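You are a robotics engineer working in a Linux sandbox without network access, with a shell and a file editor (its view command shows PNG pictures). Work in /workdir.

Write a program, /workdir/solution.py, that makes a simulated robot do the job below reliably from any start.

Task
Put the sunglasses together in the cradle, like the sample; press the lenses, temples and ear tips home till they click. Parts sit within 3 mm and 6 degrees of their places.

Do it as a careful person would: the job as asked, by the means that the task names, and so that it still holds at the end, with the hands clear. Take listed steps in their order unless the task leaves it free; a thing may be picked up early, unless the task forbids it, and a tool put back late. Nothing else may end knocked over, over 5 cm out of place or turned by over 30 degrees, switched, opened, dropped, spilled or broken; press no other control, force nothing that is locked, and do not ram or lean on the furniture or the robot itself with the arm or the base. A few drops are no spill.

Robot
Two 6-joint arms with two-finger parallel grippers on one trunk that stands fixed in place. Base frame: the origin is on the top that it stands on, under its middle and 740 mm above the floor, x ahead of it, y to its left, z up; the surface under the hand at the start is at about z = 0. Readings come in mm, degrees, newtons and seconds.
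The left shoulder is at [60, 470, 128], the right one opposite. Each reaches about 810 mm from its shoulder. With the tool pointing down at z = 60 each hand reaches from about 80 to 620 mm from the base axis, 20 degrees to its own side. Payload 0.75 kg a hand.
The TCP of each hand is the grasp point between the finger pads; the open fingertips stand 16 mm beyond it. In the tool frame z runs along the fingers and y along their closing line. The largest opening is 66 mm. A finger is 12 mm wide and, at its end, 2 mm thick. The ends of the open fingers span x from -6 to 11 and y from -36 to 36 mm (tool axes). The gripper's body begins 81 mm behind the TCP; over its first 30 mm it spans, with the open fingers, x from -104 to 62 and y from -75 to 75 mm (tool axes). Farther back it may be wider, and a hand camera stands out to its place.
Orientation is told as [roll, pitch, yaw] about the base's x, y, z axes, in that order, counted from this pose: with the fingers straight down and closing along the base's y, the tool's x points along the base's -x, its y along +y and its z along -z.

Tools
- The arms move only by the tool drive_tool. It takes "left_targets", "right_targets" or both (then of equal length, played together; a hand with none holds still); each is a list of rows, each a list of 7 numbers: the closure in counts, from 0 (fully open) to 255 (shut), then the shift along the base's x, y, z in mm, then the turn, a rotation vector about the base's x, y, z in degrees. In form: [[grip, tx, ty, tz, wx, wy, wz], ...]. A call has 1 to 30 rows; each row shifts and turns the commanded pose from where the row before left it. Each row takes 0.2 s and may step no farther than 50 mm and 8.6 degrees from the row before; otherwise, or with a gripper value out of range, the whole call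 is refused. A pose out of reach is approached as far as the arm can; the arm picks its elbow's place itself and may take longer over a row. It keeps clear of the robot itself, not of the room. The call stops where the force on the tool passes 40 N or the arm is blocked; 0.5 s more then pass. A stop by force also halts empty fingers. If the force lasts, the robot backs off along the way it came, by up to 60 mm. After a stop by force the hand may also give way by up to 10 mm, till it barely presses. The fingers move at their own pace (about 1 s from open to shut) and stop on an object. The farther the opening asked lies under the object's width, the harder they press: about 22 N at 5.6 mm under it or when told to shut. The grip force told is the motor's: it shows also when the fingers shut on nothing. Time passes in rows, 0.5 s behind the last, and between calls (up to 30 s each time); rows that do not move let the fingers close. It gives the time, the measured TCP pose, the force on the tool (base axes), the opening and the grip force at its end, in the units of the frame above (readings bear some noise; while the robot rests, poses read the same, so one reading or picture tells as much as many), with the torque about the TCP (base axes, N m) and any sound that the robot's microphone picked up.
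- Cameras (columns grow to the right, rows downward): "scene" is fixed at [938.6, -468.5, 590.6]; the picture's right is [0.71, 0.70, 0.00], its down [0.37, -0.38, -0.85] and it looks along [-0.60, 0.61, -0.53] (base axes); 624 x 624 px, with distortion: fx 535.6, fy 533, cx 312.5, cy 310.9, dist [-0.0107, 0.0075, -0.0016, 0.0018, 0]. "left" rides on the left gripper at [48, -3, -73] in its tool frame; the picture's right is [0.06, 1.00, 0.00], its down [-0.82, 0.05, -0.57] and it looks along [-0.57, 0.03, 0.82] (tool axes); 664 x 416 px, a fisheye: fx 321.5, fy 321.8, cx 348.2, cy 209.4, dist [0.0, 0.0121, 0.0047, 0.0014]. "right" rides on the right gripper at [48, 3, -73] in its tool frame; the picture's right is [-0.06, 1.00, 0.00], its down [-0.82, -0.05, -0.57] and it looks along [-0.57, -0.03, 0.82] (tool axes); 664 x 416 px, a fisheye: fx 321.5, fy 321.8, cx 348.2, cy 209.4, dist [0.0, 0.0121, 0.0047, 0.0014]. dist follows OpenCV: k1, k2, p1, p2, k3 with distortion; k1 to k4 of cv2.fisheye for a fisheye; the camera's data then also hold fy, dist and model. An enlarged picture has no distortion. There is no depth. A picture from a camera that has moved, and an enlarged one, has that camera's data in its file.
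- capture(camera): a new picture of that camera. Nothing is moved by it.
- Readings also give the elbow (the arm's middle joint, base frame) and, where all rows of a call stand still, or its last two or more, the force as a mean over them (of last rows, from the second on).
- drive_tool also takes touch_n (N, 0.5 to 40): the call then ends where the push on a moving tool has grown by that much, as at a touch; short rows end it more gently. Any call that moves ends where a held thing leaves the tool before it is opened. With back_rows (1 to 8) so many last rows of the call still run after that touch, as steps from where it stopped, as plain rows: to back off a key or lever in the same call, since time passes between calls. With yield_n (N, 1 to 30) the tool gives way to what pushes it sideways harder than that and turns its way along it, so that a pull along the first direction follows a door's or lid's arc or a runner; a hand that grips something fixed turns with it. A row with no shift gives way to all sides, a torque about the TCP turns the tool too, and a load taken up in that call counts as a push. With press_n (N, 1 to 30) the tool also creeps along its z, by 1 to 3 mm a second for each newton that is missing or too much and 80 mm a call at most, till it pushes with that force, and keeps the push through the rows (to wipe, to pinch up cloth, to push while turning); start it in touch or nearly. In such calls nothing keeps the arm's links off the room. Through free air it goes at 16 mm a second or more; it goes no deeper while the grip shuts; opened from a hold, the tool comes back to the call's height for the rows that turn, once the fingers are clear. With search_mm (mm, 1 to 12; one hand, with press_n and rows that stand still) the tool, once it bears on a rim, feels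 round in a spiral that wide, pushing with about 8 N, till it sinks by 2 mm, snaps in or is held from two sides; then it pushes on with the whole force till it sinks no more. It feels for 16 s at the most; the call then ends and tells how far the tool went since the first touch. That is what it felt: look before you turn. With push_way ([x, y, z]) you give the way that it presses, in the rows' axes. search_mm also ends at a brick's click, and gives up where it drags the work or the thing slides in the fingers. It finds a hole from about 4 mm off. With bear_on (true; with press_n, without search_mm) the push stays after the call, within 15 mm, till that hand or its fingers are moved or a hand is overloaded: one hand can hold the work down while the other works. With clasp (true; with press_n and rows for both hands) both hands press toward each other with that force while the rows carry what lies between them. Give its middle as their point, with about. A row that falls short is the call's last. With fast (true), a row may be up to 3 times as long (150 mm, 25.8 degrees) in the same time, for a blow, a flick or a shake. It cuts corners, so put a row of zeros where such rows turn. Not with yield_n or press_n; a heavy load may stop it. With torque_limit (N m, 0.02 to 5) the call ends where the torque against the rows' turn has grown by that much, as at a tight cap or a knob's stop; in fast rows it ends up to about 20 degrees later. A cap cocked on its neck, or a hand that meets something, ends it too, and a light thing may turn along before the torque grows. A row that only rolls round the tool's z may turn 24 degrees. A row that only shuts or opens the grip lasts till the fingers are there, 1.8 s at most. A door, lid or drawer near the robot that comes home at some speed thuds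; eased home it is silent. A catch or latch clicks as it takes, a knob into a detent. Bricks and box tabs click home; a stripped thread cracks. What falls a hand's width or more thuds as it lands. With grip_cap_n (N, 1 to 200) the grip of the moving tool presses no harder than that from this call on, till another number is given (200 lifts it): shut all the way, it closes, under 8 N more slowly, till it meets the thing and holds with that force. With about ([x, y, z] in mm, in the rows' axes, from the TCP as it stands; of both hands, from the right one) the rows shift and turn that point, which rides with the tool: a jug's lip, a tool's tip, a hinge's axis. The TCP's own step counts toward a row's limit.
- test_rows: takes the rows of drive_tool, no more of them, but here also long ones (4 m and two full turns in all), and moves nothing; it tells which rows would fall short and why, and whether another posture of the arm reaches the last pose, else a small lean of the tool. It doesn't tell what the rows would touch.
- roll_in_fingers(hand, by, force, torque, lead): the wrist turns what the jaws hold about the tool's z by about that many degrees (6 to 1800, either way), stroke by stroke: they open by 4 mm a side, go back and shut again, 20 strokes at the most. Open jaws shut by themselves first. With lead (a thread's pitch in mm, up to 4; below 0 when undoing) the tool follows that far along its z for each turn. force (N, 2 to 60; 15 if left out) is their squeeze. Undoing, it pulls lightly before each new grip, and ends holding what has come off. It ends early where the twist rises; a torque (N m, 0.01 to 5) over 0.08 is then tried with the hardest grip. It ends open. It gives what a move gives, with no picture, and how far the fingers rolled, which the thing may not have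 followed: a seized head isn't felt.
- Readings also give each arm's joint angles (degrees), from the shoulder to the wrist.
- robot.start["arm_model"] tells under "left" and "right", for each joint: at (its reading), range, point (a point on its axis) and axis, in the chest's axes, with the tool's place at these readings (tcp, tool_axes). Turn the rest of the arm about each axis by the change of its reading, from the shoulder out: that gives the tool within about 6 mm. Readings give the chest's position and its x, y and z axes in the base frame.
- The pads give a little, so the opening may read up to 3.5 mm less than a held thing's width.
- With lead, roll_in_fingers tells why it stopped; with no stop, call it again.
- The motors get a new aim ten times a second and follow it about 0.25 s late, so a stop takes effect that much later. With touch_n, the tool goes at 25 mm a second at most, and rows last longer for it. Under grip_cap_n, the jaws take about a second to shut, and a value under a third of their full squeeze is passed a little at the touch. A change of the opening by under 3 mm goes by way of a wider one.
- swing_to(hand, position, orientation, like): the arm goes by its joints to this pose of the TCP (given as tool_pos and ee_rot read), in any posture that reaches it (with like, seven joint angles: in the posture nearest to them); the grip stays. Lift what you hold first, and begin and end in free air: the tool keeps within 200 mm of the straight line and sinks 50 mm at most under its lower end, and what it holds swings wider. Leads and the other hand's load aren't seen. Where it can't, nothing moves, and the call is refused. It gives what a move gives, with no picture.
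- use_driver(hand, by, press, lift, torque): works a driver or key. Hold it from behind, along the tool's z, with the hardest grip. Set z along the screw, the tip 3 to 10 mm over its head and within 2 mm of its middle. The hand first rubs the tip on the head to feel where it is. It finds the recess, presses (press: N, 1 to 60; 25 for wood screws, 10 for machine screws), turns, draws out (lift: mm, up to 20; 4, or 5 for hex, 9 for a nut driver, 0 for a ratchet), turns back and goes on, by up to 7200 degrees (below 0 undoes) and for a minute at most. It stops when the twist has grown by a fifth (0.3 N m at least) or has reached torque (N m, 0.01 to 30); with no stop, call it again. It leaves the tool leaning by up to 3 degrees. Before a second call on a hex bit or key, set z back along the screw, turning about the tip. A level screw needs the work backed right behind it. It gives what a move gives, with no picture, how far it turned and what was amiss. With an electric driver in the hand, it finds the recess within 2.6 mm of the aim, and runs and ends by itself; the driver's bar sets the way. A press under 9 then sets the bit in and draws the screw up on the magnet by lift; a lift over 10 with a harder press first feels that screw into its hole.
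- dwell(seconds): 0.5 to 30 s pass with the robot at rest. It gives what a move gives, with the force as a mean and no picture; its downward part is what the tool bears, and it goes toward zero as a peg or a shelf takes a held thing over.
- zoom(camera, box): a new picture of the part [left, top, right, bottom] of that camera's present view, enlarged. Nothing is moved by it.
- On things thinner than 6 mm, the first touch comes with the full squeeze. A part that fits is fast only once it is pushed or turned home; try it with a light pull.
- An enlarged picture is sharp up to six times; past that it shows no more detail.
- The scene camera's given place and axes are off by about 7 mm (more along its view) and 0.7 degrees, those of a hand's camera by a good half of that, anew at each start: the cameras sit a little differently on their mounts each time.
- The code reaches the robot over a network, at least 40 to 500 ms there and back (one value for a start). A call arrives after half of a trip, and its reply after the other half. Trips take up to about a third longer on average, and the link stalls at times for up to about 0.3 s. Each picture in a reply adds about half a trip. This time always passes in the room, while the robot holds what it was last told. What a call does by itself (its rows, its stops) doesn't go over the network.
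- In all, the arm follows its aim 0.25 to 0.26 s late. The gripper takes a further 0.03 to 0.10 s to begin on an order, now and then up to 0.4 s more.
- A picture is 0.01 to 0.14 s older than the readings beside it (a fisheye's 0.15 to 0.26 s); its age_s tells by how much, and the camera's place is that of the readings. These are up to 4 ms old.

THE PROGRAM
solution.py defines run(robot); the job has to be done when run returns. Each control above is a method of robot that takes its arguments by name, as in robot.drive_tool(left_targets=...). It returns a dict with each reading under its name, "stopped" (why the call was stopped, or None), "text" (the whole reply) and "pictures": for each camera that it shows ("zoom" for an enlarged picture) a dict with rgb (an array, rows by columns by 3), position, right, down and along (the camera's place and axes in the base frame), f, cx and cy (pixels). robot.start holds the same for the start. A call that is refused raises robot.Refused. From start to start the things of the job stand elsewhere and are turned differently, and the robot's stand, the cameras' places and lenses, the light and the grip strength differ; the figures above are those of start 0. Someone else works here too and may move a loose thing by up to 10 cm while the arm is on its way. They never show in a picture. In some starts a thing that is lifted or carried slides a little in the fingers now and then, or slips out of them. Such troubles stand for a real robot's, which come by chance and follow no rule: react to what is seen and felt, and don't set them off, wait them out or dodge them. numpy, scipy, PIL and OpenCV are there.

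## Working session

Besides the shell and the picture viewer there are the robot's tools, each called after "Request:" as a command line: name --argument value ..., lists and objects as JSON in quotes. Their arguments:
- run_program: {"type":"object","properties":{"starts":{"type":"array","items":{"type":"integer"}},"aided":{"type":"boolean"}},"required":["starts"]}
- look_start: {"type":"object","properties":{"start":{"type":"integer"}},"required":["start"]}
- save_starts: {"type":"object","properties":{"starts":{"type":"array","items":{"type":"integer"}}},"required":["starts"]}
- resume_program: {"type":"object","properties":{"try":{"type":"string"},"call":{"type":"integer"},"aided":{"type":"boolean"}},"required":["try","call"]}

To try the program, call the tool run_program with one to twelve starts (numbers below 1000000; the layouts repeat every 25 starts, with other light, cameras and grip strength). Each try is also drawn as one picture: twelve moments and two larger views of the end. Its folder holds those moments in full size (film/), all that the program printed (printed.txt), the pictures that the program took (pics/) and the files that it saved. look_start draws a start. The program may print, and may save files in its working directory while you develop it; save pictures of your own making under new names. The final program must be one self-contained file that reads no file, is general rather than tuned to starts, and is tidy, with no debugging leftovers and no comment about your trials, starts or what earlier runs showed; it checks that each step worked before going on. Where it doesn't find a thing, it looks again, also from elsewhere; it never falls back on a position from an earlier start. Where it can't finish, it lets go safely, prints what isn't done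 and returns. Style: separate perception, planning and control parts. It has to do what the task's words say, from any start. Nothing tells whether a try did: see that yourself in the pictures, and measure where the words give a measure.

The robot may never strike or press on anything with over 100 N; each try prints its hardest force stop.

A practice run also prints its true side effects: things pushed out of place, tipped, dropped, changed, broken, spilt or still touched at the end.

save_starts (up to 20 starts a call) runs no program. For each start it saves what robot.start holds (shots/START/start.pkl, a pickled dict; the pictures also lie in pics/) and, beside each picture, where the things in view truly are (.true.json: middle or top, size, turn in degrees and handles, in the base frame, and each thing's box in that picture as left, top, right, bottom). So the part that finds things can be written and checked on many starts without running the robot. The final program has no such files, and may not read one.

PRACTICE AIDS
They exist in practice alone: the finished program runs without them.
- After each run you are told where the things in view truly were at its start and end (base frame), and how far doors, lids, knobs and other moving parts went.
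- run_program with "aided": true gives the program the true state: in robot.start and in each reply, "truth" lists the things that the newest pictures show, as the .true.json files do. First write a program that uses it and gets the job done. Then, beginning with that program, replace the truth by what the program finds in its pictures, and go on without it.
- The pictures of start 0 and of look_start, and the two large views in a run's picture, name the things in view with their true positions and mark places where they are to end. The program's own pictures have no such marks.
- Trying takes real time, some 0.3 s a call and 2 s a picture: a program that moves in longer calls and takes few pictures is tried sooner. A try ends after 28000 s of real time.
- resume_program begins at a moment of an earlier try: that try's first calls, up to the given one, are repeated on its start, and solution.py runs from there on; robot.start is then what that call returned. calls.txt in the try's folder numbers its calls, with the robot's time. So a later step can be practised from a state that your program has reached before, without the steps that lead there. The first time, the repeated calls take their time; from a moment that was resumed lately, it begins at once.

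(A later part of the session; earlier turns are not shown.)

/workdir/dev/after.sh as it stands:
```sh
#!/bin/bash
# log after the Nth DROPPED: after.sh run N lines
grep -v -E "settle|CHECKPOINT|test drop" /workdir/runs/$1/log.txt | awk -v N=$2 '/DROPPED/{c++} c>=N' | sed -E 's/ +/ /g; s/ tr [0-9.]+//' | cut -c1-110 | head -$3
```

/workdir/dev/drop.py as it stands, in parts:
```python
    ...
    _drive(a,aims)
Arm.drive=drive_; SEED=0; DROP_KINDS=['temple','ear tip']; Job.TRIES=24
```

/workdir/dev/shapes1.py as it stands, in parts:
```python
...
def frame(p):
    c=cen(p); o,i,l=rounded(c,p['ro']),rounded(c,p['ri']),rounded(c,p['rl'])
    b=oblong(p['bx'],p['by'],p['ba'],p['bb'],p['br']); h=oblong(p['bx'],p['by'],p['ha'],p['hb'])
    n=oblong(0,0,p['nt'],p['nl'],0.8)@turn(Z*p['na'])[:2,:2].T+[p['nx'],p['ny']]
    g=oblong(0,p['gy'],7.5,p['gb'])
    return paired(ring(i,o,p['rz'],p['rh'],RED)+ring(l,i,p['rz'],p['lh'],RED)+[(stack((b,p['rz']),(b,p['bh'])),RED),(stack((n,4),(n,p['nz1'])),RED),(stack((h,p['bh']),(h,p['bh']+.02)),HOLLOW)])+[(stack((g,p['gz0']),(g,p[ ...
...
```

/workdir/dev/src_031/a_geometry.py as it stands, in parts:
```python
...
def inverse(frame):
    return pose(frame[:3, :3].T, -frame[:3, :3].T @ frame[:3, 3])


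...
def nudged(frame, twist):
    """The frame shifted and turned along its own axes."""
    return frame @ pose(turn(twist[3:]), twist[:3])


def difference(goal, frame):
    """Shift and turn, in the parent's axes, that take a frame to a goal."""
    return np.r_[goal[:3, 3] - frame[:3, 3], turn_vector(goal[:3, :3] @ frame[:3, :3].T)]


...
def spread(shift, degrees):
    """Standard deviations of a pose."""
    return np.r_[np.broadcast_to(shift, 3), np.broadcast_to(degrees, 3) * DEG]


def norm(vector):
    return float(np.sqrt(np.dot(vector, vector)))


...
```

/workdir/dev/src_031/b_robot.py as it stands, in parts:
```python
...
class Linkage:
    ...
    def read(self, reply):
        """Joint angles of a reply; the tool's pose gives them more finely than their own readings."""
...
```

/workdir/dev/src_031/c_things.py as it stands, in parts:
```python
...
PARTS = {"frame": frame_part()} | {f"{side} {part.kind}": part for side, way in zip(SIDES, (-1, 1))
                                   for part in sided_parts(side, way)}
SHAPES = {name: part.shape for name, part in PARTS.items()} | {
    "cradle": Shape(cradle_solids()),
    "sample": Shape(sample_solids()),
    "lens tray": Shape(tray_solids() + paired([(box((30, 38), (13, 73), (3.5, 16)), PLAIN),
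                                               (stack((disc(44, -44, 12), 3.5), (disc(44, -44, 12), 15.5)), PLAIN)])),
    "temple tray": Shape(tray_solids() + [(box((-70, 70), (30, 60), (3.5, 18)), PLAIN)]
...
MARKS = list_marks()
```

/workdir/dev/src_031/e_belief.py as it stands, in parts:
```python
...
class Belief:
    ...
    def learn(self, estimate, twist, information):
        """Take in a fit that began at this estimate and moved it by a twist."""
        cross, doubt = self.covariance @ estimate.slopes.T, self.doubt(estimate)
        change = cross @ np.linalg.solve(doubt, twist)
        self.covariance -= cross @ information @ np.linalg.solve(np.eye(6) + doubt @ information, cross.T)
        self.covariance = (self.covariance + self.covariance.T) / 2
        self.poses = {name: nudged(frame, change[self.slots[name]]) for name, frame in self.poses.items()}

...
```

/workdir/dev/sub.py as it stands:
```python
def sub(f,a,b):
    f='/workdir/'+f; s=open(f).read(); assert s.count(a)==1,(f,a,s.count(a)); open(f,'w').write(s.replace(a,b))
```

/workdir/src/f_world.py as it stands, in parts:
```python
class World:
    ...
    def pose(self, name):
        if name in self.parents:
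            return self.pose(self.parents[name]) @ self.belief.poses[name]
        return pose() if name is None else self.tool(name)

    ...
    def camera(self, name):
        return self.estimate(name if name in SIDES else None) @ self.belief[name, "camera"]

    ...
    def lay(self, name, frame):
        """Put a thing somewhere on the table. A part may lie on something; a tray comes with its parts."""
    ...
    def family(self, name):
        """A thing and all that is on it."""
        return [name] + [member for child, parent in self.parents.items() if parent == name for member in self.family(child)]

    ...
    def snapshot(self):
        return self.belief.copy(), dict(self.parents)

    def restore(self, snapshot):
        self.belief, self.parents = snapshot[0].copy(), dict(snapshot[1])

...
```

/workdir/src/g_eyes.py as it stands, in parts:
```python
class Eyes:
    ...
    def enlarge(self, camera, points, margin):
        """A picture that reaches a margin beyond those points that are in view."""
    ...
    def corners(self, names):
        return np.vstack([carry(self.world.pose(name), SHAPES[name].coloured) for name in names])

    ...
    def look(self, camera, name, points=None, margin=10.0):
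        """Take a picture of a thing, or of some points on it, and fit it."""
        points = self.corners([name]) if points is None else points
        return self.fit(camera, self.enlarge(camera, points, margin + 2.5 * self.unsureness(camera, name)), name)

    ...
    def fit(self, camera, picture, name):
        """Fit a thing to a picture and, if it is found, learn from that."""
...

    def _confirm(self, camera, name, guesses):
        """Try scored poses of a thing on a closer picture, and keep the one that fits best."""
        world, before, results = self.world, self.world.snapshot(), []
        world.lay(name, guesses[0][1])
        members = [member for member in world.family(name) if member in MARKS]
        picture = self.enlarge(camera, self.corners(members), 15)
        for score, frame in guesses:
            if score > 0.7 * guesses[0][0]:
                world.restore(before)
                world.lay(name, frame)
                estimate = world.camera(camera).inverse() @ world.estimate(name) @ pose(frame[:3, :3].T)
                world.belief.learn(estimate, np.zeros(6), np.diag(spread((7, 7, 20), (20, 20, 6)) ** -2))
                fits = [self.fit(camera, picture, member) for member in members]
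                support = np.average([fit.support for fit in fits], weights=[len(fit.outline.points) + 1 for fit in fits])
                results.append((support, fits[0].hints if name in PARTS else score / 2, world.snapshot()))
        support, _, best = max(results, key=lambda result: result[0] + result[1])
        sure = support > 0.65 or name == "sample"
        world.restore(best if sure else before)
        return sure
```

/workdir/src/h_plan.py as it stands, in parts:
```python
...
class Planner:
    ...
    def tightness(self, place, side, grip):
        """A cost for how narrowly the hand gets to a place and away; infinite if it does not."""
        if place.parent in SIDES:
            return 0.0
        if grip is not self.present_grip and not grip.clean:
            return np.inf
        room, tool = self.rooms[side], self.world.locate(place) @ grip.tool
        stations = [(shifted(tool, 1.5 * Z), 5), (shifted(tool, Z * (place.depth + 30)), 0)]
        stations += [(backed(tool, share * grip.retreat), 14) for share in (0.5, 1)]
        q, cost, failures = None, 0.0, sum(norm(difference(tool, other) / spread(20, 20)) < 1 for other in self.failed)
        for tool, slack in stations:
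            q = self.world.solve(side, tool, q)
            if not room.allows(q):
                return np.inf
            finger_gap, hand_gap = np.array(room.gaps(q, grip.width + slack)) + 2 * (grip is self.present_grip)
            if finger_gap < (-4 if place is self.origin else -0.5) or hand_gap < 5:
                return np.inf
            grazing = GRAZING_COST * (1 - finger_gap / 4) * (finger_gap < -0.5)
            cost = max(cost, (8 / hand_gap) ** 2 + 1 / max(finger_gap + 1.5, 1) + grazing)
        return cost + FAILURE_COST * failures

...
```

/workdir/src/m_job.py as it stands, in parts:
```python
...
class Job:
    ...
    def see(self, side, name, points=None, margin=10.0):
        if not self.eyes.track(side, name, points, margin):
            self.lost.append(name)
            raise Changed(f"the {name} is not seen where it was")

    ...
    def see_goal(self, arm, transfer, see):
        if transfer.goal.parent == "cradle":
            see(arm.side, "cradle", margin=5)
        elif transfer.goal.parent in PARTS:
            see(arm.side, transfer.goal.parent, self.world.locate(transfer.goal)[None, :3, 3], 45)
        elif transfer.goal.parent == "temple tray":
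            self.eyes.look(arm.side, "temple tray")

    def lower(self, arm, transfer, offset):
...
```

View /tmp/m.jpg

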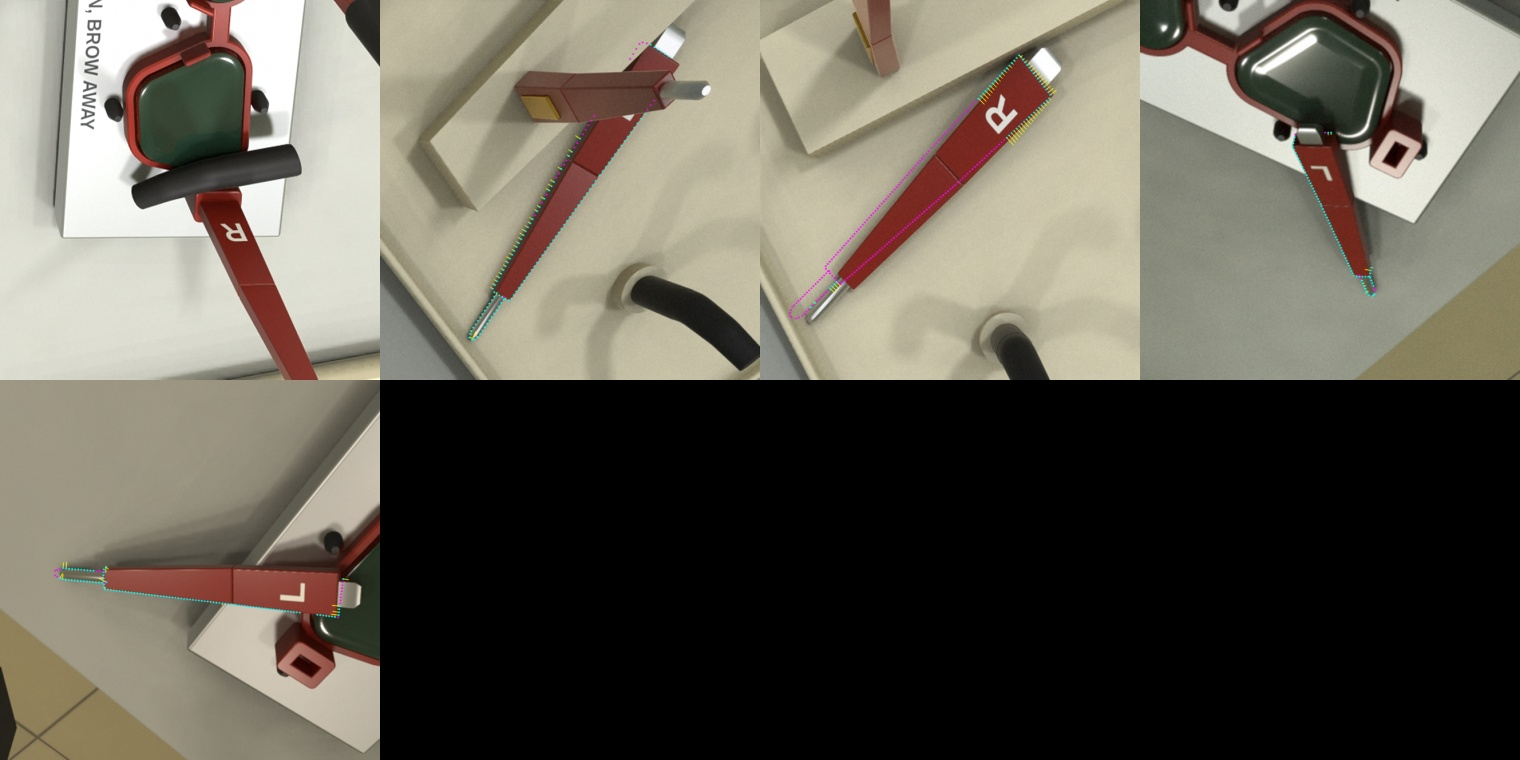

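```bash
cd /workdir && cat > /tmp/e.py <<'EOF'
exec(open('/workdir/dev/sub.py').read())
s=open('/workdir/src/g_eyes.py').read()
a=s.index('    def _confirm(')
s=s[:a]+'''    def _confirm(self, camera, name, guesses):
        """Try scored poses of a thing on a closer picture, and keep the one that fits best."""
        world, before = self.world, self.world.snapshot()
        world.lay(name, guesses[0][1])
        members = [member for member in world.family(name) if member in MARKS]
        picture = self.enlarge(camera, self.corners(members), 15)

        def trial(score, frame):
            world.restore(before)
            world.lay(name, frame)
            estimate = world.camera(camera).inverse() @ world.estimate(name) @ pose(frame[:3, :3].T, SHAPES[name].centres.mean(0))
            world.belief.learn(estimate, np.zeros(6), np.diag(spread((7, 7, 20), (40, 40, 6)) ** -2))
            fits = [self.fit(camera, picture, member) for member in members]
            support = np.average([fit.support for fit in fits], weights=[len(fit.outline.points) + 1 for fit in fits])
            merit = support + (fits[0].hints if name in PARTS else score / 2)
            return merit, support, world.snapshot(), world.camera(camera).pose @ nudged(fits[0].guess, fits[0].twist)

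        results = [trial(*guess) for guess in guesses if guess[0] > 0.7 * guesses[0][0]]
        if name in PARTS:
            results += [trial(0, result[3]) for result in sorted(results, key=lambda result: -result[0])[:5]]
        _, support, best, _ = max(results, key=lambda result: result[0])
        sure = support > 0.65 or name == "sample"
        world.restore(best if sure else before)
        return sure


'''
open('/workdir/src/g_eyes.py','w').write(s)
EOF
python3 /tmp/e.py; python3 dev/t10.py "031_start128:386:right ear tip" "031_start129:213:right temple" "031_start129:218:right temple" "031_start137:241:left temple" "031_start137:248:left temple" "027_start122:379:left ear tip" "027_start122:420:left ear tip" "027_start120:404:left temple" "027_start120:159:right lens" "027_start120:170:right lens" "027_start102:114:frame" "027_start102:210:right lens" | grep -v guess
```

```text
031_start128:386:right ear tip ['right ear tip'] [(0.8, -77, 27), (0.55, 140, 9), (0.49, -174, 26), (0.45, -178, 24), (0.43, 168, 26), (0.43, -116, 26)] [247. -10.  27.] [-0.97 -0.24 -0.01] [215. -21.  24.] 4.4s
031_start129:213:right temple ['right temple'] [(0.97, 123, 12), (0.97, 64, 10), (0.97, 17, 11), (0.96, 121, 10), (0.91, 168, 9), (0.91, 163, 9)] [409. 290.  10.] [ 0.26 -0.97 -0.01] [420. 250.  10.] 1.8s
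031_start129:218:right temple ['right temple'] [(1.0, 125, 13), (1.0, -12, 15), (0.99, 120, 12), (0.97, -14, 15), (0.97, -15, 16), (0.88, 104, 11)] [409. 291.  12.] [ 0.28 -0.95 -0.13] [420. 252.   7.] 2.4s
031_start137:241:left temple ['left temple'] [(0.99, -76, 27), (0.97, -73, 27), (0.88, -116, 9), (0.87, -115, 9), (0.77, -78, 10), (0.76, -107, 9)] [384.   4.  27.] [ 0.76 -0.58 -0.29] [415. -20.  15.] 1.5s
031_start137:248:left temple ['left temple'] [(1.0, -149, 16), (0.98, 174, 8), (0.96, -71, 27), (0.96, -82, 18), (0.96, -130, 16), (0.96, -158, 8)] [386.  12.  16.] [ 0.67 -0.75  0.02] [414. -19.  17.] 2.7s
027_start122:379:left ear tip [] [(0.61, 150, 10), (0.58, 84, 10), (0.57, 158, 9), (0.57, -167, 15), (0.55, 32, 27), (0.52, 24, 25)] [501. 588.  10.] [ 0.95 -0.28  0.11] [535. 582.  13.] 3.1s
027_start122:420:left ear tip ['left ear tip'] [(0.82, 149, 20), (0.82, 146, 18), (0.8, 115, 23), (0.76, -75, 25), (0.56, -137, 20), (0.54, 118, 24)] [182. -72.  18.] [ 0.82 -0.55  0.12] [212. -87.  23.] 2.7s
027_start120:404:left temple ['left temple'] [(0.97, -95, 22), (0.95, -92, 19), (0.93, -91, 24), (0.91, 122, 14), (0.8, 105, 17), (0.77, -91, 21)] [ 63. 183.  19.] [ 0.29 -0.93 -0.21] [ 75. 145.  11.] 2.6s
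027_start120:159:right lens ['right lens'] [(0.67, 137, 10), (0.67, 137, 9), (0.66, 137, 10), (0.65, 137, 11), (0.56, -33, 12), (0.51, 135, 9)] [ 163. -101.    9.] [ 0.18 -0.08  0.98] [ 164. -102.   11.] 4.5s
027_start120:170:right lens ['right lens'] [(0.75, 136, 0), (0.75, 136, 0), (0.65, 135, -4), (0.64, 135, -4), (0.59, -41, 11), (0.57, -41, 10)] [ 164. -101.    0.] [-0.03 -0.03  1.  ] [ 164. -102.    2.] 4.3s
027_start102:114:frame ['frame'] [(0.99, -157, 13), (0.99, -157, 13), (0.15, 24, 11), (0.14, 24, 7)] [ -34. -261.   13.] [ 0.01 -0.03  1.  ] [ -34. -261.   15.] 1.3s
027_start102:210:right lens ['right lens'] [(0.87, 79, 9), (0.86, 79, 10), (0.86, 79, 9), (0.84, 79, 10), (0.72, -96, 31), (0.72, -96, 31)] [ 106. -253.    9.] [-0.02  0.21  0.98] [ 106. -253.   12.] 4.1s
```

View /tmp/m.jpg

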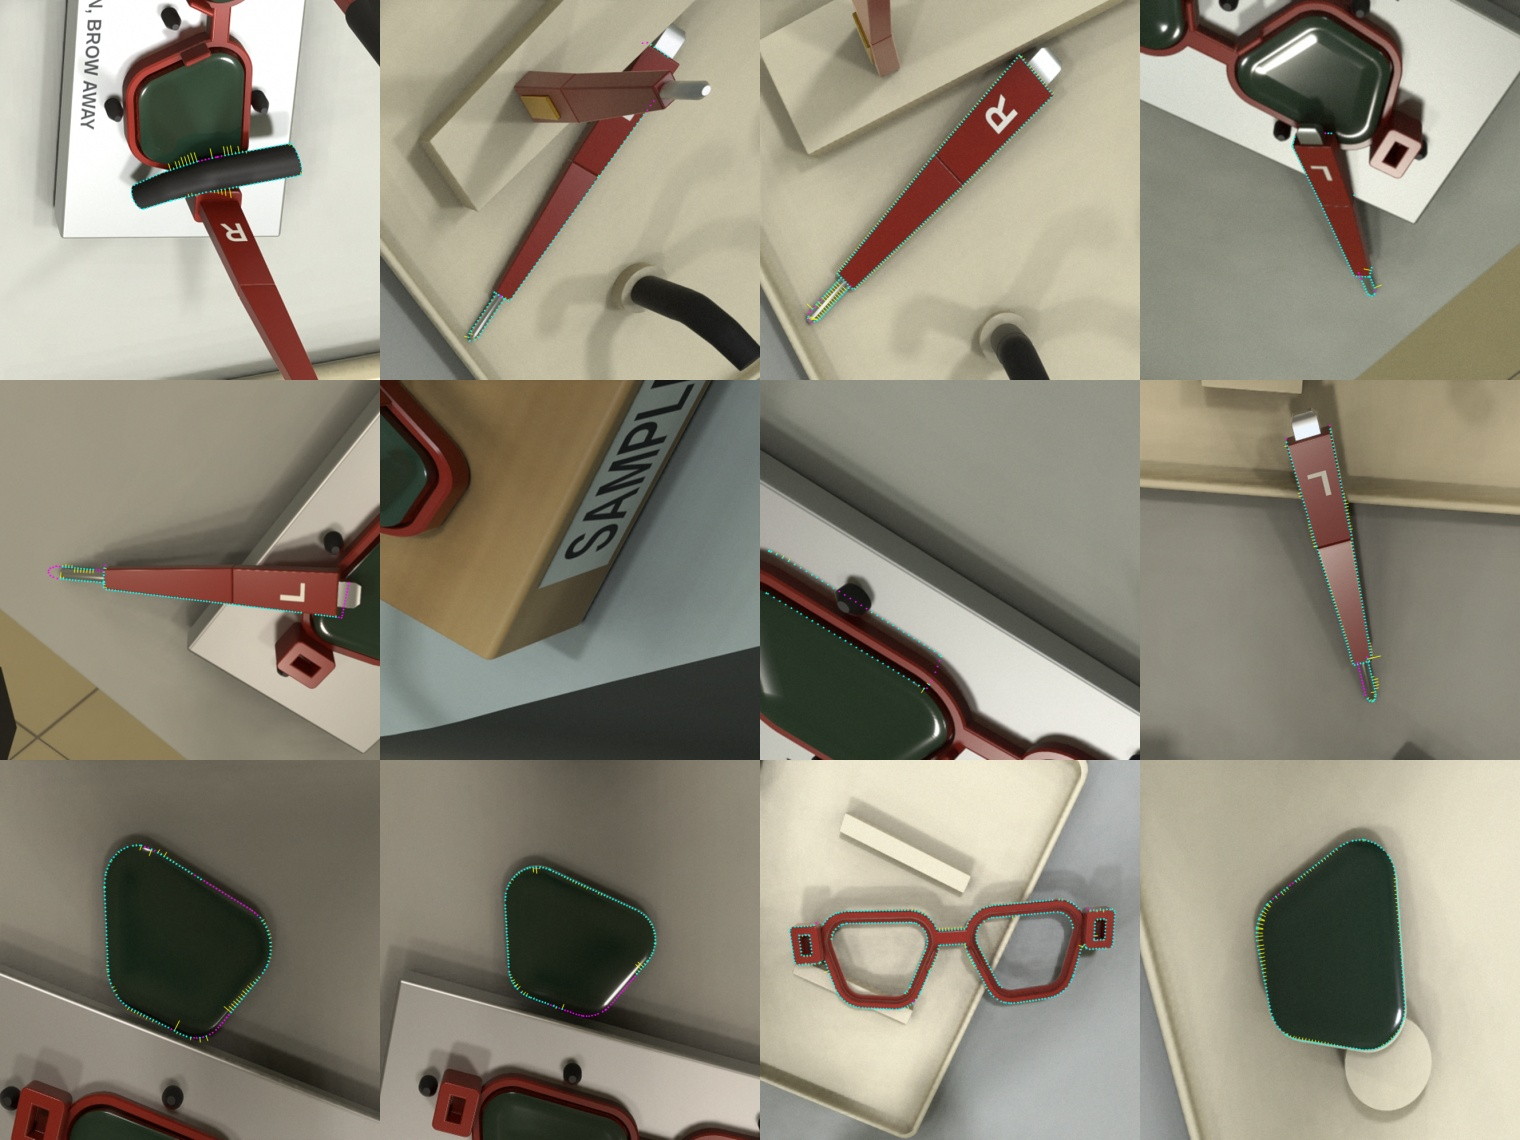

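```bash
cd /workdir && cat > /tmp/e.py <<'EOF'
exec(open('/workdir/dev/sub.py').read())
sub('src/m_job.py','''        elif transfer.goal.parent == "temple tray":
            self.eyes.look(arm.side, "temple tray")
''','''        elif transfer.goal.parent == "temple tray" and not self.eyes.look(arm.side, "temple tray").found:
            for name in self.world.family("temple tray")[1:]:
                see(arm.side, name)
''')
sub('src/h_plan.py','''        q, cost, failures = None, 0.0, sum(norm(difference(tool, other) / spread(20, 20)) < 1 for other in self.failed)
''','''        failures = sum(np.interp(norm(difference(tool, other) / spread(20, 20)), (1, 1.1, 10), (1, 0.3, 0)) for other in self.failed)
        q, cost = None, 0.0
''')
EOF
python3 /tmp/e.py; cat src/k_arm.py; sed -i "s/DROP_KINDS=\[.*\];/DROP_KINDS=['lens','temple','ear tip'];/; s/Job.TRIES=24/Job.TRIES=30/" dev/drop.py; dev/build.sh dev/drop.py
```

```text
# ======================================================================================
# Control: one arm.
# ======================================================================================

class Trouble(Exception):
    """A step has not worked."""


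class Arm:
    """The joints are soft: each rests off its aim by a sag, and by a band of friction against its motion."""

    BANDS = np.array([0.29, 0.62, 0.5, 0.06, 0.08, 0.26]) * DEG
    STIFFNESS = np.array([43, 265, 227, 20, 37, 10.4]) * 1000
    UNBORNE_WEIGHT, TOUCH_FORCE = 9.5, 9.0

    def __init__(self, robot, world, side):
        self.robot, self.world, self.side, self.linkage = robot, world, side, world.linkages[side]
        self.closure, self.bias, self.anchored = 0, np.zeros(6), False
        self.aim = self.aim_for(self.joints)

    @property
    def joints(self):
        return self.world.joints[self.side]

    @property
    def tool(self):
        return self.world.tool(self.side)

    @property
    def pull(self):
        """How far each joint's aim draws it against its friction."""
        return self.aim - self.aim_for(self.joints)

    @property
    def touching(self):
        """Whether the hand bears on something; only the upward force shows clearly through the friction."""
        return self.world.forces[self.side][2] > self.TOUCH_FORCE

    def aim_for(self, q):
        """The aim that makes up for the sag at a posture."""
        return q + self.bias + self.UNBORNE_WEIGHT * self.linkage.jacobian(q, -HAND_LENGTH * Z)[2] / self.STIFFNESS

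    def bounded(self, change, most):
        """A change of the joints, scaled down so that it moves the hand by some mm at the most."""
        motion = self.linkage.jacobian(self.joints) @ change
        return change * min(most / (norm(motion * np.repeat((1, HAND_LENGTH), 3)) + 1e-9), 1)

    def adjust_bias(self, change):
        """The bias is kept within bounds, so that an arm that has met something does not push ever harder."""
        if not self.touching:
            self.bias = self.bounded(self.bias + self.bounded(change, 6), 14)

    def anchor(self):
        """Make the robot's commanded pose, which no reading tells, the known aim."""
        tool = self.linkage.tool(self.aim)
        angles = Rotation.from_matrix(tool[:3, :3] @ TOOL_DOWN).as_euler("xyz", degrees=True)
        with contextlib.suppress(self.robot.Refused):
            self.world.note(self.robot.swing_to(hand=self.side, position=tool[:3, 3].tolist(), orientation=angles.tolist()))
            self.anchored = True

    def drive(self, aims):
        """Run a row for each of these joint aims."""
        for first in range(0, len(aims), 30):
            tools = [self.linkage.tool(q) for q in [self.aim, *aims[first:first + 30]]]
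            steps = [difference(after, before) / spread(1, 1) for before, after in itertools.pairwise(tools)]
            try:
                reply = self.robot.drive_tool(**{self.side + "_targets": [[self.closure, *step.tolist()] for step in steps]})
            except self.robot.Refused as refusal:
                raise Trouble(f"the {self.side} arm refused: {refusal}") from refusal
            self.world.note(reply)
            self.aim = aims[first + len(steps) - 1]
            if reply["stopped"] or "out of reach" in reply["text"]:
                self.aim, self.anchored = self.aim_for(self.joints), False
                raise Trouble(f"the {self.side} arm stopped: {reply['stopped'] or 'out of reach'}")

    def follow(self, postures):
        """Pass through postures, a row for each, leading every joint by its friction."""
        leads = [self.pull.clip(-self.BANDS, self.BANDS)]
        for step in np.diff([self.joints, *postures], axis=0):
            leads.append((leads[-1] + 4 * step).clip(-self.BANDS, self.BANDS))
        self.drive([self.aim_for(q) + lead for q, lead in zip(postures, leads[1:])])
        self.adjust_bias(postures[-1] - self.joints)

    def travel(self, goal):
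        """Go to a posture by a free route."""
        if not self.anchored:
            self.anchor()
        if sweep(goal, self.joints) < 25:
            return
        way = Room(self.world, self.side).route(self.joints, goal)
        if way is None:
            raise Trouble(f"the {self.side} arm has no free way")
        fine = np.vstack([np.linspace(first, last, int(sweep(first, last) / 8) + 2) for first, last in itertools.pairwise(way)])
        steps = np.array([difference(*pair) for pair in itertools.pairwise(map(self.linkage.tool, fine))]) / spread(38, 7)
        times = np.r_[0, np.cumsum(np.linalg.norm(steps.reshape(-1, 2, 3), axis=2).max(1))]
        marks = np.r_[np.arange(0.5, times[-1] - 0.3), max(times[-1] - 0.3, 0), times[-1]]
        self.bias = np.zeros(6)
        self.follow(np.array([np.interp(marks, times, joint) for joint in fine.T]).T)

    def park(self):
        heading = turn(Z * 10 * DEG * -np.sign(self.linkage.shoulder[1]))
        q = self.linkage.solve(pose(heading @ turn(Y * 10 * DEG) @ TOOL_DOWN, self.linkage.shoulder + heading @ (270, 0, 160)))
        self.travel(q)

    def posture(self, tool, near=None):
        q = self.world.solve(self.side, tool, near)
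        if q is None:
            raise Trouble(f"a place is out of the {self.side} arm's reach")
        return q

    def glide(self, goal, stride=10.0):
        """Take the tool straight to a pose, to within a few mm."""
        start, way = self.tool, difference(goal, self.tool)
        count = int(max(norm(way[:3]) / stride, norm(way[3:]) / (5 * DEG))) + 1
        tools = [pose(turn(step[3:]) @ start[:3, :3], start[:3, 3] + step[:3]) for step in np.linspace(0, way, count + 1)[1:]]
        self.follow(np.array([self.posture(tool, self.joints) for tool in tools]))

    def nudge(self, way, point, may_touch=False):
        """Move a point of the tool by a few mm. The command only shifts, which keeps the wrist steady."""
        before, pull, chance = self.joints, self.pull, np.random.default_rng(0)
        to_joints = np.linalg.inv(self.linkage.jacobian(self.aim))[:, :3]
        to_point = self.linkage.jacobian(before, point)[:3]
        best, noise = np.zeros(3), 0.7 * np.vstack([np.eye(3), -np.eye(3)])[:, None]
        for size in (5, 1.5, 0.5):
            steps = best + chance.normal(0, size, (600, 3))
            pulls = pull + (steps + noise) @ to_joints.T
            misses = (pulls - pulls.clip(-0.9 * self.BANDS, 0.9 * self.BANDS)) @ to_point.T - way
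            best = steps[((misses ** 2).mean(0) + 0.004 * steps ** 2).sum(1).argmin()]
        aim = self.linkage.solve(shifted(self.linkage.tool(self.aim), best), self.aim)
        if aim is None:
            raise Trouble(f"the {self.side} arm is stretched out")
        self.drive([aim])
        if not may_touch:
            pull, moved_by = self.pull, self.joints - before
            expected = np.where(abs(moved_by) > 0.1 * DEG, np.sign(moved_by) * self.BANDS, pull.clip(-self.BANDS, self.BANDS))
            self.adjust_bias(pull - (0.4 * pull + 0.6 * expected).clip(-self.BANDS, self.BANDS))

    def settle(self, spot, point, tolerance):
        """Bring a point of the tool to a spot in free air, unless something pops out on the way."""
        pops = self.world.pops
        for leeway in np.linspace(1, 1.6, 15):
            miss = spot - carry(self.tool, point)
            print('     settle', miss.round(2))  # DEV
            if touching := self.touching:
                self.relax()
            if norm(miss / tolerance) < (3 if touching else leeway) or self.world.pops > pops:
                return
            if touching and miss[2] < 0:
                break
            self.nudge(miss, point)
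        raise Trouble(f"the {self.side} hand does not get to its place")

    def push(self, spot, point, force, twist=0.0):
        """Push a point of the tool down toward a spot, so that it bears on it with a force, and turn the tool about it."""
        q = self.posture(flat_pose(*spot, twist) @ shifted(self.tool, -carry(self.tool, point)), self.joints)
        give = -force * self.linkage.jacobian(q, point)[2] / self.STIFFNESS
        aim = self.aim_for(q) + give + self.BANDS * np.tanh(3 * give / self.BANDS)
        self.drive(np.linspace(self.aim, aim, 3 + int(abs(twist) / (2 * DEG)))[1:])

    def relax(self):
        self.drive(np.linspace(self.aim, self.aim_for(self.joints), 3)[1:])

    def open_to(self, opening, relaxing=False):
        before, self.closure = self.closure, int(np.clip(round(255 * (1 - opening / FULL_OPENING)), 0, 255))
        if relaxing:
            self.relax()
        elif self.closure != before:
            self.drive([self.aim])
```

Request:
run_program --starts '[131,132,135,139]'

```text
start 131: the program ran to its end; ended at 741 s after 572 calls; force stops 0; side effects: none; picture: runs/032_start131/film.png
truly, at the start (base frame, mm): frame cradle middle [191.0, 71.0, 11.0], turned 76.0 degrees; sunglasses frame middle [212.0, 249.0, 17.0], turned -168.0 degrees; left tinted lens middle [90.0, 265.0, 19.0], turned -90.0 degrees; right tinted lens middle [90.0, 354.0, 19.0], turned -90.0 degrees; left temple middle [141.0, -205.0, 62.0], turned -75.0 degrees; right temple middle [162.0, -281.0, 62.0], turned -75.0 degrees; ear tip middle [52.0, -229.0, 41.0], turned -75.0 degrees; ear tip middle [73.0, -306.0, 41.0], turned -75.0 degrees; mounted sample middle [395.0, -73.0, 90.0], turned -105.0 degrees; job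 tray middle [108.0, -255.0, 14.0], turned -75.0 degrees; job tray middle [135.0, 309.0, 8.0], turned -90.0 degrees
truly, at the end (base frame, mm): frame cradle middle [191.0, 71.0, 11.0], turned 76.0 degrees; sunglasses frame middle [191.0, 71.0, 21.0], turned 75.0 degrees; left tinted lens middle [182.0, 37.0, 19.0], turned 74.0 degrees; right tinted lens middle [200.0, 104.0, 19.0], turned 75.0 degrees; left temple middle [163.0, 8.0, 71.0], turned 73.0 degrees; right temple middle [199.0, 139.0, 71.0], turned 75.0 degrees; ear tip middle [171.0, 8.0, 135.0], turned 74.0 degrees; ear tip middle [205.0, 135.0, 134.0], turned 72.0 degrees; job tray middle [135.0, 309.0, 8.0], turned -90.0 degrees; job tray middle [109.0, -255.0, 14.0], turned -75.0 degrees; face cloth middle [258.0, -758.0, 19.0], its own corners [[304.0, -859.0, 3.0], [311.0, -722.0, 6.0], [221.0, -630.0, 3.0], [182.0, -810.0, 4.0]], 32% lying open; mounted sample middle [395.0, -73.0, 90.0], turned -105.0 degrees; lens towel middle [439.0, -753.0, 14.0], its own corners [[399.0, -726.0, 4.0], [375.0, -671.0, 22.0], [562.0, -745.0, 1.0], [469.0, -865.0, 4.0]], 37% lying open
DROPPED left lens [108. 190.  74.] 0.0
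DROPPED right temple [197. -47. 150.] 0.0
DROPPED right ear tip [  52. -231.   91.] 0.0
right ear tip: it has slid in the fingers
right ear tip: the right ear tip is not seen where it was
right ear tip: the left arm has no free way
END mounted 7 clicks 6 pops 0 calls 572 real 953 cpu 83

start 132: the program ran to its end; ended at 952 s after 594 calls; force stops 0; side effects: none; picture: runs/032_start132/film.png
truly, at the start (base frame, mm): frame cradle middle [436.0, 48.0, 11.0], turned -60.0 degrees; sunglasses frame middle [264.0, -3.0, 7.0], turned 85.0 degrees; left tinted lens middle [423.0, -291.0, 19.0], turned 78.0 degrees; right tinted lens middle [404.0, -378.0, 19.0], turned 78.0 degrees; left temple middle [380.0, 256.0, 62.0], turned 99.0 degrees; right temple middle [367.0, 334.0, 62.0], turned 99.0 degrees; ear tip middle [471.0, 270.0, 41.0], turned 99.0 degrees; ear tip middle [458.0, 349.0, 41.0], turned 99.0 degrees; mounted sample middle [131.0, -144.0, 90.0], turned 101.0 degrees; job tray middle [418.0, 302.0, 14.0], turned 99.0 degrees; job tray middle [370.0, -325.0, 8.0], turned 78.0 degrees
truly, at the end (base frame, mm): frame cradle middle [436.0, 48.0, 11.0], turned -60.0 degrees; sunglasses frame middle [437.0, 48.0, 21.0], turned -59.0 degrees; left tinted lens middle [418.0, 78.0, 19.0], turned -57.0 degrees; right tinted lens middle [455.0, 19.0, 19.0], turned -59.0 degrees; left temple middle [410.0, 112.0, 71.0], turned -58.0 degrees; right temple middle [481.0, -4.0, 71.0], turned -59.0 degrees; ear tip middle [405.0, 106.0, 134.0], turned -59.0 degrees; ear tip middle [473.0, -6.0, 134.0], turned -60.0 degrees; job tray middle [370.0, -325.0, 8.0], turned 78.0 degrees; job tray middle [417.0, 299.0, 14.0],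 turned 99.0 degrees; mounted sample middle [131.0, -144.0, 90.0], turned 101.0 degrees; face cloth middle [242.0, 758.0, 19.0], its own corners [[196.0, 859.0, 3.0], [189.0, 722.0, 6.0], [279.0, 630.0, 3.0], [319.0, 810.0, 4.0]], 32% lying open
DROPPED right lens [ 407. -379.   62.] 0.0
DROPPED right temple [481.  -3. 135.] 0.0
right temple: it has slid in the fingers
DROPPED right ear tip [460. 299.  88.] 0.0
right ear tip: the left hand does not get to its place
END mounted 7 clicks 6 pops 0 calls 594 real 1134 cpu 49

start 135: the program ran to its end; ended at 1465 s after 1152 calls; force stops 0; side effects: none; picture: runs/032_start135/film.png
truly, at the start (base frame, mm): frame cradle middle [377.0, 142.0, 11.0], turned -177.0 degrees; sunglasses frame middle [230.0, -299.0, 18.0], turned -39.0 degrees; left tinted lens middle [354.0, -194.0, 19.0], turned 98.0 degrees; right tinted lens middle [367.0, -282.0, 19.0], turned 98.0 degrees; left temple middle [262.0, 294.0, 62.0], turned 91.0 degrees; right temple middle [261.0, 373.0, 62.0], turned 91.0 degrees; ear tip middle [354.0, 294.0, 41.0], turned 91.0 degrees; ear tip middle [353.0, 374.0, 41.0], turned 91.0 degrees; job tray middle [316.0, -244.0, 8.0], turned 98.0 degrees; job tray middle [307.0, 334.0, 14.0], turned 91.0 degrees; mounted sample middle [112.0, 154.0, 90.0], turned 93.0 degrees
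truly, at the end (base frame, mm): frame cradle middle [377.0, 142.0, 11.0], turned -177.0 degrees; sunglasses frame middle [378.0, 141.0, 21.0], turned -175.0 degrees; left tinted lens middle [412.0, 144.0, 19.0], turned -174.0 degrees; right tinted lens middle [343.0, 138.0, 19.0], turned -175.0 degrees; left temple middle [446.0, 137.0, 71.0], turned -176.0 degrees; right temple middle [216.0, 194.0, 6.0], turned 45.0 degrees; ear tip middle [354.0, 295.0, 41.0], turned 91.0 degrees; ear tip middle [353.0, 375.0, 41.0], turned 91.0 degrees; job tray middle [306.0, 334.0, 14.0], turned 91.0 degrees; job tray middle [316.0, -244.0, 8.0], turned 98.0 degrees; mounted sample middle [112.0, 154.0, 90.0], turned 93.0 degrees
DROPPED right lens [316. -63.  60.] 0.0
DROPPED right temple [317. 124. 107.] 0.0
right temple: the right temple is not seen where it was
Not mounted: left ear tip, right temple, right ear tip
END mounted 4 clicks 3 pops 0 calls 1152 real 2087 cpu 319

start 139: the program ran to its end; ended at 1147 s after 832 calls; force stops 0; side effects: none; picture: runs/032_start139/film.png
truly, at the start (base frame, mm): frame cradle middle [301.0, -90.0, 11.0], turned 29.0 degrees; sunglasses frame middle [326.0, -455.0, 16.0], turned 95.0 degrees; left tinted lens middle [372.0, -307.0, 19.0], turned 95.0 degrees; right tinted lens middle [379.0, -396.0, 19.0], turned 95.0 degrees; left temple middle [328.0, 155.0, 62.0], turned 111.0 degrees; right temple middle [299.0, 228.0, 62.0], turned 111.0 degrees; ear tip middle [414.0, 188.0, 41.0], turned 111.0 degrees; ear tip middle [385.0, 263.0, 41.0], turned 111.0 degrees; job tray middle [355.0, 208.0, 14.0], turned 111.0 degrees; job tray middle [331.0, -355.0, 8.0], turned 95.0 degrees; mounted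 sample middle [79.0, -184.0, 90.0], turned 110.0 degrees
truly, at the end (base frame, mm): frame cradle middle [301.0, -90.0, 11.0], turned 29.0 degrees; sunglasses frame middle [172.0, 364.0, 23.0], turned 9.0 degrees; left tinted lens middle [137.0, 360.0, 23.0], turned 9.0 degrees; right tinted lens middle [206.0, 371.0, 23.0], turned 9.0 degrees; left temple middle [113.0, 303.0, 28.0], turned 9.0 degrees; right temple middle [127.0, 331.0, 34.0], turned 134.0 degrees; ear tip middle [125.0, 242.0, 15.0], turned 9.0 degrees; ear tip middle [166.0, 284.0, 13.0], turned -139.0 degrees; job tray middle [331.0, -355.0, 8.0], turned 95.0 degrees; job tray middle [358.0, 206.0, 14.0], turned 111.0 degrees; face cloth middle [192.0, 708.0, 19.0], its own corners [[146.0, 809.0, 3.0], [139.0, 672.0, 6.0], [229.0, 580.0, 3.0], [269.0, 760.0, 4.0]], 32% lying open; mounted sample middle [79.0, -184.0, 90.0], turned 110.0 degrees
DROPPED left lens [ 284. -105.   71.] 0.0
left lens: the left lens is not seen where it was
DROPPED left temple [332. 155.  79.] 4.0
left temple: it has slid in the fingers
DROPPED right ear tip [398. 132. 120.] 0.0
right ear tip: the right ear tip is not seen where it was
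right ear tip: it has slid in the fingers
right ear tip: the push misses its seat
Not mounted: right ear tip
END mounted 6 clicks 5 pops 1 calls 832 real 1773 cpu 298
```

```bash
cd /workdir && dev/after.sh 032_start139 3 130 | grep -v "EXTRA \[\]"
```

```text
DROPPED right ear tip [398. 132. 120.] 0.0
 [387] l confirm right ear tip False score 0.97 0.56 0.53 0.53 0.53 0.53 22 [430. 171. 10.] -36 90
 [389] l confirm right ear tip False score 0.68 0.53 0.40 0.39 0.20 0.19 10 [358. 6. 21.] 90 90
 [394] l confirm right ear tip True score 0.97 0.96 0.72 0.53 0.53 0.52 20 [383. 196. -3.] -135 76
 [399] l confirm right ear tip True score 0.96 0.75 0.74 0.74 0.73 0.69 22 [409. 180. 15.] -129 89
 [402] l sees right ear tip 0.46! n160 [-1.57 -0.04 0.15] [0.1 0.6 1.5]
 [402] l sees right ear tip 0.45! n160 [-0.38 -0.19 -0.41] [ 0. 0.6 -4. ]
 [402] l sees right ear tip 0.45! n161 [-2.4 0.03 0.33] [ 0. 1.1 -1.1]
 [407] l confirm right ear tip True score 0.97 0.95 0.88 0.54 0.53 0.53 23 [384. 195. -3.] -137 75
 [412] l confirm right ear tip True score 0.98 0.66 0.65 0.65 0.60 0.53 21 [409. 180. 10.] -157 87
 [415] l sees right ear tip 0.45! n153 [-4.43 0.3 0.3 ] [ 0. 1.9 -7.2]
 [415] l sees right ear tip 0.47! n150 [-1.53 0.31 -1.08] [ 0.2 -0.2 -4.2]
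 [415] l sees right ear tip 0.45! n149 [-2.12 0.2 0.29] [ 0.3 0.5 -8.6]
 [420] l confirm right ear tip False score 0.97 0.63 0.62 0.61 0.54 0.54 23 [384. 188. 10.] 150 90
 [425] l confirm right ear tip True score 0.96 0.87 0.82 0.81 0.75 0.58 25 [382. 197. 12.] -126 89
 [430] l confirm right ear tip True score 0.96 0.95 0.64 0.63 0.63 0.62 22 [381. 197. 4.] -131 81
TRANSFER right ear tip left 10 -65 12.88 None move
 [434] l sees right ear tip 0.03! n153 [ 1.52 -1.61 -0.03] [2.1 1.6 1.3]
 [434] l sees right ear tip 0.41! n145 [ 4.33 -6.82 0.18] [1.3 1.2 1.6]
 [434] l sees right ear tip 0.42! n150 [ 4.13 -6.89 -0.35] [ 1.3 -3.6 1.7]
right ear tip: the right ear tip is not seen where it was
 [444] l confirm right ear tip False score 0.97 0.64 0.54 0.53 0.53 0.53 23 [428. 169. 10.] -42 90
 [449] l confirm right ear tip True score 0.97 0.96 0.61 0.57 0.56 0.55 23 [382. 195. 2.] -140 77
 [454] l confirm right ear tip True score 0.97 0.68 0.67 0.67 0.66 0.66 23 [409. 180. 12.] 178 89
 [457] l sees right ear tip 0.47! n144 [-0.99 0.33 -0.07] [ 0.6 -0.8 -0.6]
 [457] l sees right ear tip 0.46! n147 [-1.53 0.34 -0.11] [ 0.6 -0. -1.5]
 [457] l sees right ear tip 0.44! n147 [-2.22 0.25 -1.95] [ 0.6 -1.4 7.2]
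 [462] l confirm right ear tip True score 0.98 0.74 0.60 0.55 0.55 0.54 22 [382. 196. 7.] -127 87
 [467] l confirm right ear tip True score 0.97 0.67 0.66 0.65 0.64 0.64 22 [409. 180. 12.] -143 89
TRANSFER right ear tip left 10 -54 6.95 right temple move
 [471] l sees right ear tip 0.39! n145 [-4.78 -0.17 0.52] [ 0.2 9.3 12.4]
 [471] l sees right ear tip 0.41! n148 [-4.42 -0.3 0.69] [-0.2 8.4 14.3]
 [471] l sees right ear tip 0.40! n144 [-4.21 -0.53 0.53] [ 0.1 8.5 20. ]
right ear tip: the right ear tip is not seen where it was
 [481] l confirm right ear tip False score 0.98 0.54 0.54 0.53 0.52 0.52 22 [428. 169. 10.] -42 90
 [486] l confirm right ear tip True score 0.96 0.71 0.68 0.56 0.55 0.55 24 [382. 195. 1.] -133 85
 [491] l confirm right ear tip True score 0.96 0.75 0.73 0.70 0.60 0.56 21 [410. 180. 16.] 65 89
 [494] l sees right ear tip 0.44! n161 [1.31 0.38 0.28] [ 0.9 -3.2 0.8]
 [494] l sees right ear tip 0.46! n164 [-1.6 -0.12 1.08] [ 0.3 1. -3. ]
 [494] l sees right ear tip 0.46! n168 [-1.86 -0.24 -0.91] [-0.2 1. -9.2]
 [499] l confirm right ear tip False score 0.98 0.62 0.60 0.59 0.54 0.54 23 [384. 188. 10.] 150 90
 [504] l confirm right ear tip True score 0.96 0.87 0.77 0.65 0.63 0.63 25 [382. 197. 12.] -126 89
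 [509] l confirm right ear tip True score 0.97 0.74 0.73 0.72 0.72 0.68 21 [409. 180. 14.] 84 87
TRANSFER right ear tip left 10 54 7.89 right temple move
 [513] l sees right ear tip 0.50 n133 [-4.5 -0.67 0.24] [-1.6 12.3 0.4]
 [513] l sees right ear tip 0.50 n135 [-4.68 -0.63 0.09] [-2.2 10.8 4.4]
 [513] l sees right ear tip 0.48! n138 [-5.5 -0.47 0.2 ] [-5.3 6.1 10. ]
 [517] l sees right ear tip 0.48! n182 [ 0.05 -0.02 0.1 ] [-0.1 0.4 -1.4]
 [517] l sees right ear tip 0.49! n179 [-0.27 0.13 -1.23] [ -0.6 -0.1 -15.8]
 [517] l sees right ear tip 0.51 n187 [-1.79 0.72 -1.31] [-3.4 -5.9 -9. ]
right ear tip: the right ear tip is not seen where it was
 [527] l confirm right ear tip False score 0.97 0.61 0.59 0.55 0.53 0.53 20 [389. 198. 10.] 144 90
 [532] l confirm right ear tip True score 0.97 0.68 0.67 0.66 0.62 0.60 22 [413. 176. 10.] 44 87
 [537] l confirm right ear tip False score 0.97 0.59 0.59 0.59 0.54 0.53 21 [433. 168. 14.] -36 90
 [542] l confirm right ear tip True score 0.97 0.75 0.74 0.74 0.71 0.57 24 [384. 195. 11.] -168 83
 [547] l confirm right ear tip False score 0.96 0.58 0.58 0.57 0.57 0.56 21 [379. 197. 10.] 138 90
 [552] l confirm right ear tip False score 0.97 0.55 0.53 0.52 0.51 0.51 23 [383. 187. 14.] -6 90
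 [554] l confirm right ear tip False score 0.93 0.58 0.51 0.49 0.35 0.32 19 [369. -4. 10.] 18 90
 [559] l confirm right ear tip False score 0.97 0.57 0.55 0.55 0.54 0.54 20 [382. 197. 10.] 138 90
 [561] l confirm right ear tip False score 0.91 0.48 0.40 0.39 0.38 0.35 22 [279. -50. 10.] -162 90
 [568] r confirm right ear tip True score 0.99 0.98 0.98 0.96 0.95 0.90 18 [386. 200. 8.] -113 96
 [574] l confirm right ear tip True score 0.96 0.83 0.58 0.55 0.53 0.53 21 [383. 196. 11.] -116 96
TRANSFER right ear tip left 10 85 12.76 None move
 [578] l sees right ear tip 0.09! n133 [ 2.43 -2.65 -0.59] [-1.3 -1.3 -0.8]
 [578] l sees right ear tip 0.14! n126 [ 2.34 -2.71 0.26] [ 0.4 -1.1 1.5]
 [578] l sees right ear tip 0.87 n106 [ 1.67 -1.31 -0.28] [12.6 4.3 0.9]
 [582] l sees right ear tip 0.60 n197 [ 1.05 -0.07 -0.06] [-0.1 4.2 -1. ]
 [582] l sees right ear tip 0.59 n195 [-0.06 -0.02 0.17] [0.1 4.6 3.6]
 [582] l sees right ear tip 0.56 n208 [ 0.51 -0.12 0.53] [ 0.1 0.5 11.2]
 crept [ 0.2 0. -0. ]
 width 8.8
 [589] l sees right ear tip 0.63 n116 [ 0.63 0.17 -0.44] [-0.3 3.4 -9.2]
 [593] l load right ear tip True | 0.63 0.15 | 0.63 0.12 104 [ 0.53 -0.4 -1.29] [ 5.9 -4.2 1.3] 8.8 sd 1.5
right ear tip: it has slid in the fingers
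TRANSFER right ear tip left 9.8 77 9.0 None move
 [600] l load right ear tip True | 0.59 0.46 | 0.38 0.05 80 [-0.93 -0.91 2.41] [12.3 1.7 2.5] 8.8 sd 0.6
right ear tip: it has slid in the fingers
TRANSFER right ear tip left 9.8 79 4.29 right temple move
 [607] l load right ear tip True 0.85/0.99 | 0.62 0.70 | 0.51 0.36 78 [ 0. -0.06 0.98] [15. 1.7 2.1] 8.8 sd 0.
right ear tip: it has slid in the fingers
TRANSFER right ear tip left 9.8 80 3.87 right temple move
 [614] l load right ear tip True 0.83/0.99 | 0.64 0.22 | 0.15 0.05 78 [-0.28 0.06 0.23] [-1.2 -1. 0.1] 8.8 sd 
 [616] l sees right temple 1.00 n33 [ 0.03 0.01 -0.07] [-0.2 -0.1 0.1]
 [619] l sees right temple 1.00 n95 [ 0.28 -0.31 0.14] [-0.3 -0.1 0.1]
 lower (0, 0) [-1.15 0.85 14.43]
 lower (0, 0) [ 0.17 -0.23 14.96]
 lower (0, 0) [ 0.02 -0.42 14.16]
 press 2 [ 0.18 -0.12 6.28]
 press 4 [0.09 0.79 1.87]
 press 7 [-0.11 1.22 0.6 ]
 press 10 [0.25 2.98 0.51]
 press 14 [ 0.89 5.83 -5.39]
right ear tip: the push misses its seat
TRANSFER right ear tip left 9.8 79 5.88 right temple move
 [642] l load right ear tip False 0.00/0.07 | 0.54 0.09 | 0.24 0.07 80 [ 0. 0. -0.] [0. 0. 0.] 8.8 sd 0.5
 [647] l load right ear tip True 0.00/0.10 | 0.53 0.69 | 0.53 0.69 80 [-6.18 0.13 -1.73] [12.1 -7.9 2.5] 8.8 s
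right ear tip: it has slid in the fingers
TRANSFER right ear tip left 9.8 71 5.54 right temple move
 [654] l load right ear tip True 0.00/0.09 | 0.59 0.46 | 0.37 0.08 84 [-0.4 0.09 0.26] [17.5 -0.3 6.6] 8.8 sd 
right ear tip: it has slid in the fingers
TRANSFER right ear tip left 9.8 71 3.62 right temple move
 [661] l load right ear tip True 0.12/0.18 | 0.57 0.35 | 0.34 0.04 84 [ 0.22 0.22 -0.36] [26.9 -0.7 9.3] 8.8 s
right ear tip: it has slid in the fingers
 [665] EXTRA ['heard: pop'] None
 [676] l confirm right ear tip True score 0.98 0.77 0.76 0.75 0.66 0.55 32 [126. 271. 23.] 176 92
 [681] l confirm right ear tip False score 0.97 0.55 0.55 0.55 0.54 0.54 24 [133. 268. 10.] 78 90
 [686] l confirm right ear tip True score 0.98 1.15 0.95 0.92 0.89 0.88 33 [188. 261. 10.] 120 90
 [691] l confirm right ear tip True score 0.97 0.70 0.67 0.44 0.43 0.37 19 [169. 289. 7.] -68 83
 [694] l sees right ear tip 0.37! n153 [-0.7 -0.01 -0.01] [0.1 1.3 7.9]
 [694] l sees right ear tip 0.40! n155 [-0.16 0.01 -2.29] [0.1 3.1 5.1]
 [694] l sees right ear tip 0.24! n152 [-0.16 0.17 -4.06] [ 0.3 7.4 17.1]
 [699] l confirm right ear tip True score 0.98 0.93 0.93 0.92 0.85 0.71 32 [153. 307. 9.] 156 89
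 [704] l confirm right ear tip False score 0.97 0.53 0.51 0.44 0.42 0.42 20 [154. 315. 10.] 108 90
 [709] l confirm right ear tip True score 0.97 1.55 1.28 1.27 1.17 1.16 35 [153. 294. 10.] 150 90
 [714] l confirm right ear tip False score 0.98 0.59 0.54 0.50 0.42 0.39 20 [154. 315. 10.] 108 90
 [719] l confirm right ear tip True score 0.96 0.90 0.89 0.88 0.87 0.87 32 [124. 268. 14.] -34 97
 [724] l confirm right ear tip False score 0.97 0.54 0.54 0.51 0.48 0.45 21 [136. 226. 10.] -84 90
 [729] l confirm right ear tip True score 0.98 0.74 0.73 0.68 0.68 0.68 32 [127. 270. 14.] 21 90
 [734] l confirm right ear tip False score 0.97 0.56 0.55 0.55 0.54 0.54 21 [128. 217. 10.] -96 90
 [739] l confirm right ear tip True score 0.98 0.90 0.87 0.84 0.81 0.61 35 [125. 272. 8.] -140 84
 [744] l confirm right ear tip False score 0.97 0.55 0.55 0.55 0.54 0.54 23 [136. 226. 10.] -84 90
 [750] r confirm right ear tip True score 0.92 0.82 0.78 0.55 0.55 0.53 36 [152. 304. 24.] -55 112
 [756] l confirm right ear tip True score 0.98 1.00 0.76 0.52 0.51 0.39 27 [122. 273. 7.] -136 84
 [759] l sees right ear tip 0.54 n170 [-17.6 1.24 2.87] [1. 8.2 0.8]
 [759] l sees right ear tip 0.53 n169 [-17.11 1.26 4.15] [1.5 6.1 2.4]
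 [759] l sees right ear tip 0.53 n167 [-13.58 2.02 4.02] [2.3 1.6 1.4]
TRANSFER right ear tip left 10 -45 5.19 right temple move
 [763] l sees right ear tip 0.38! n156 [-0.33 -0.02 -0.01] [-0.5 2.4 0.1]
 [763] l sees right ear tip 0.39! n152 [-0.46 0.09 0.35] [-0.4 2.6 3.8]
 [763] l sees right ear tip 0.45! n141 [-0.46 0.09 0.36] [-0.8 1.9 4. ]
```

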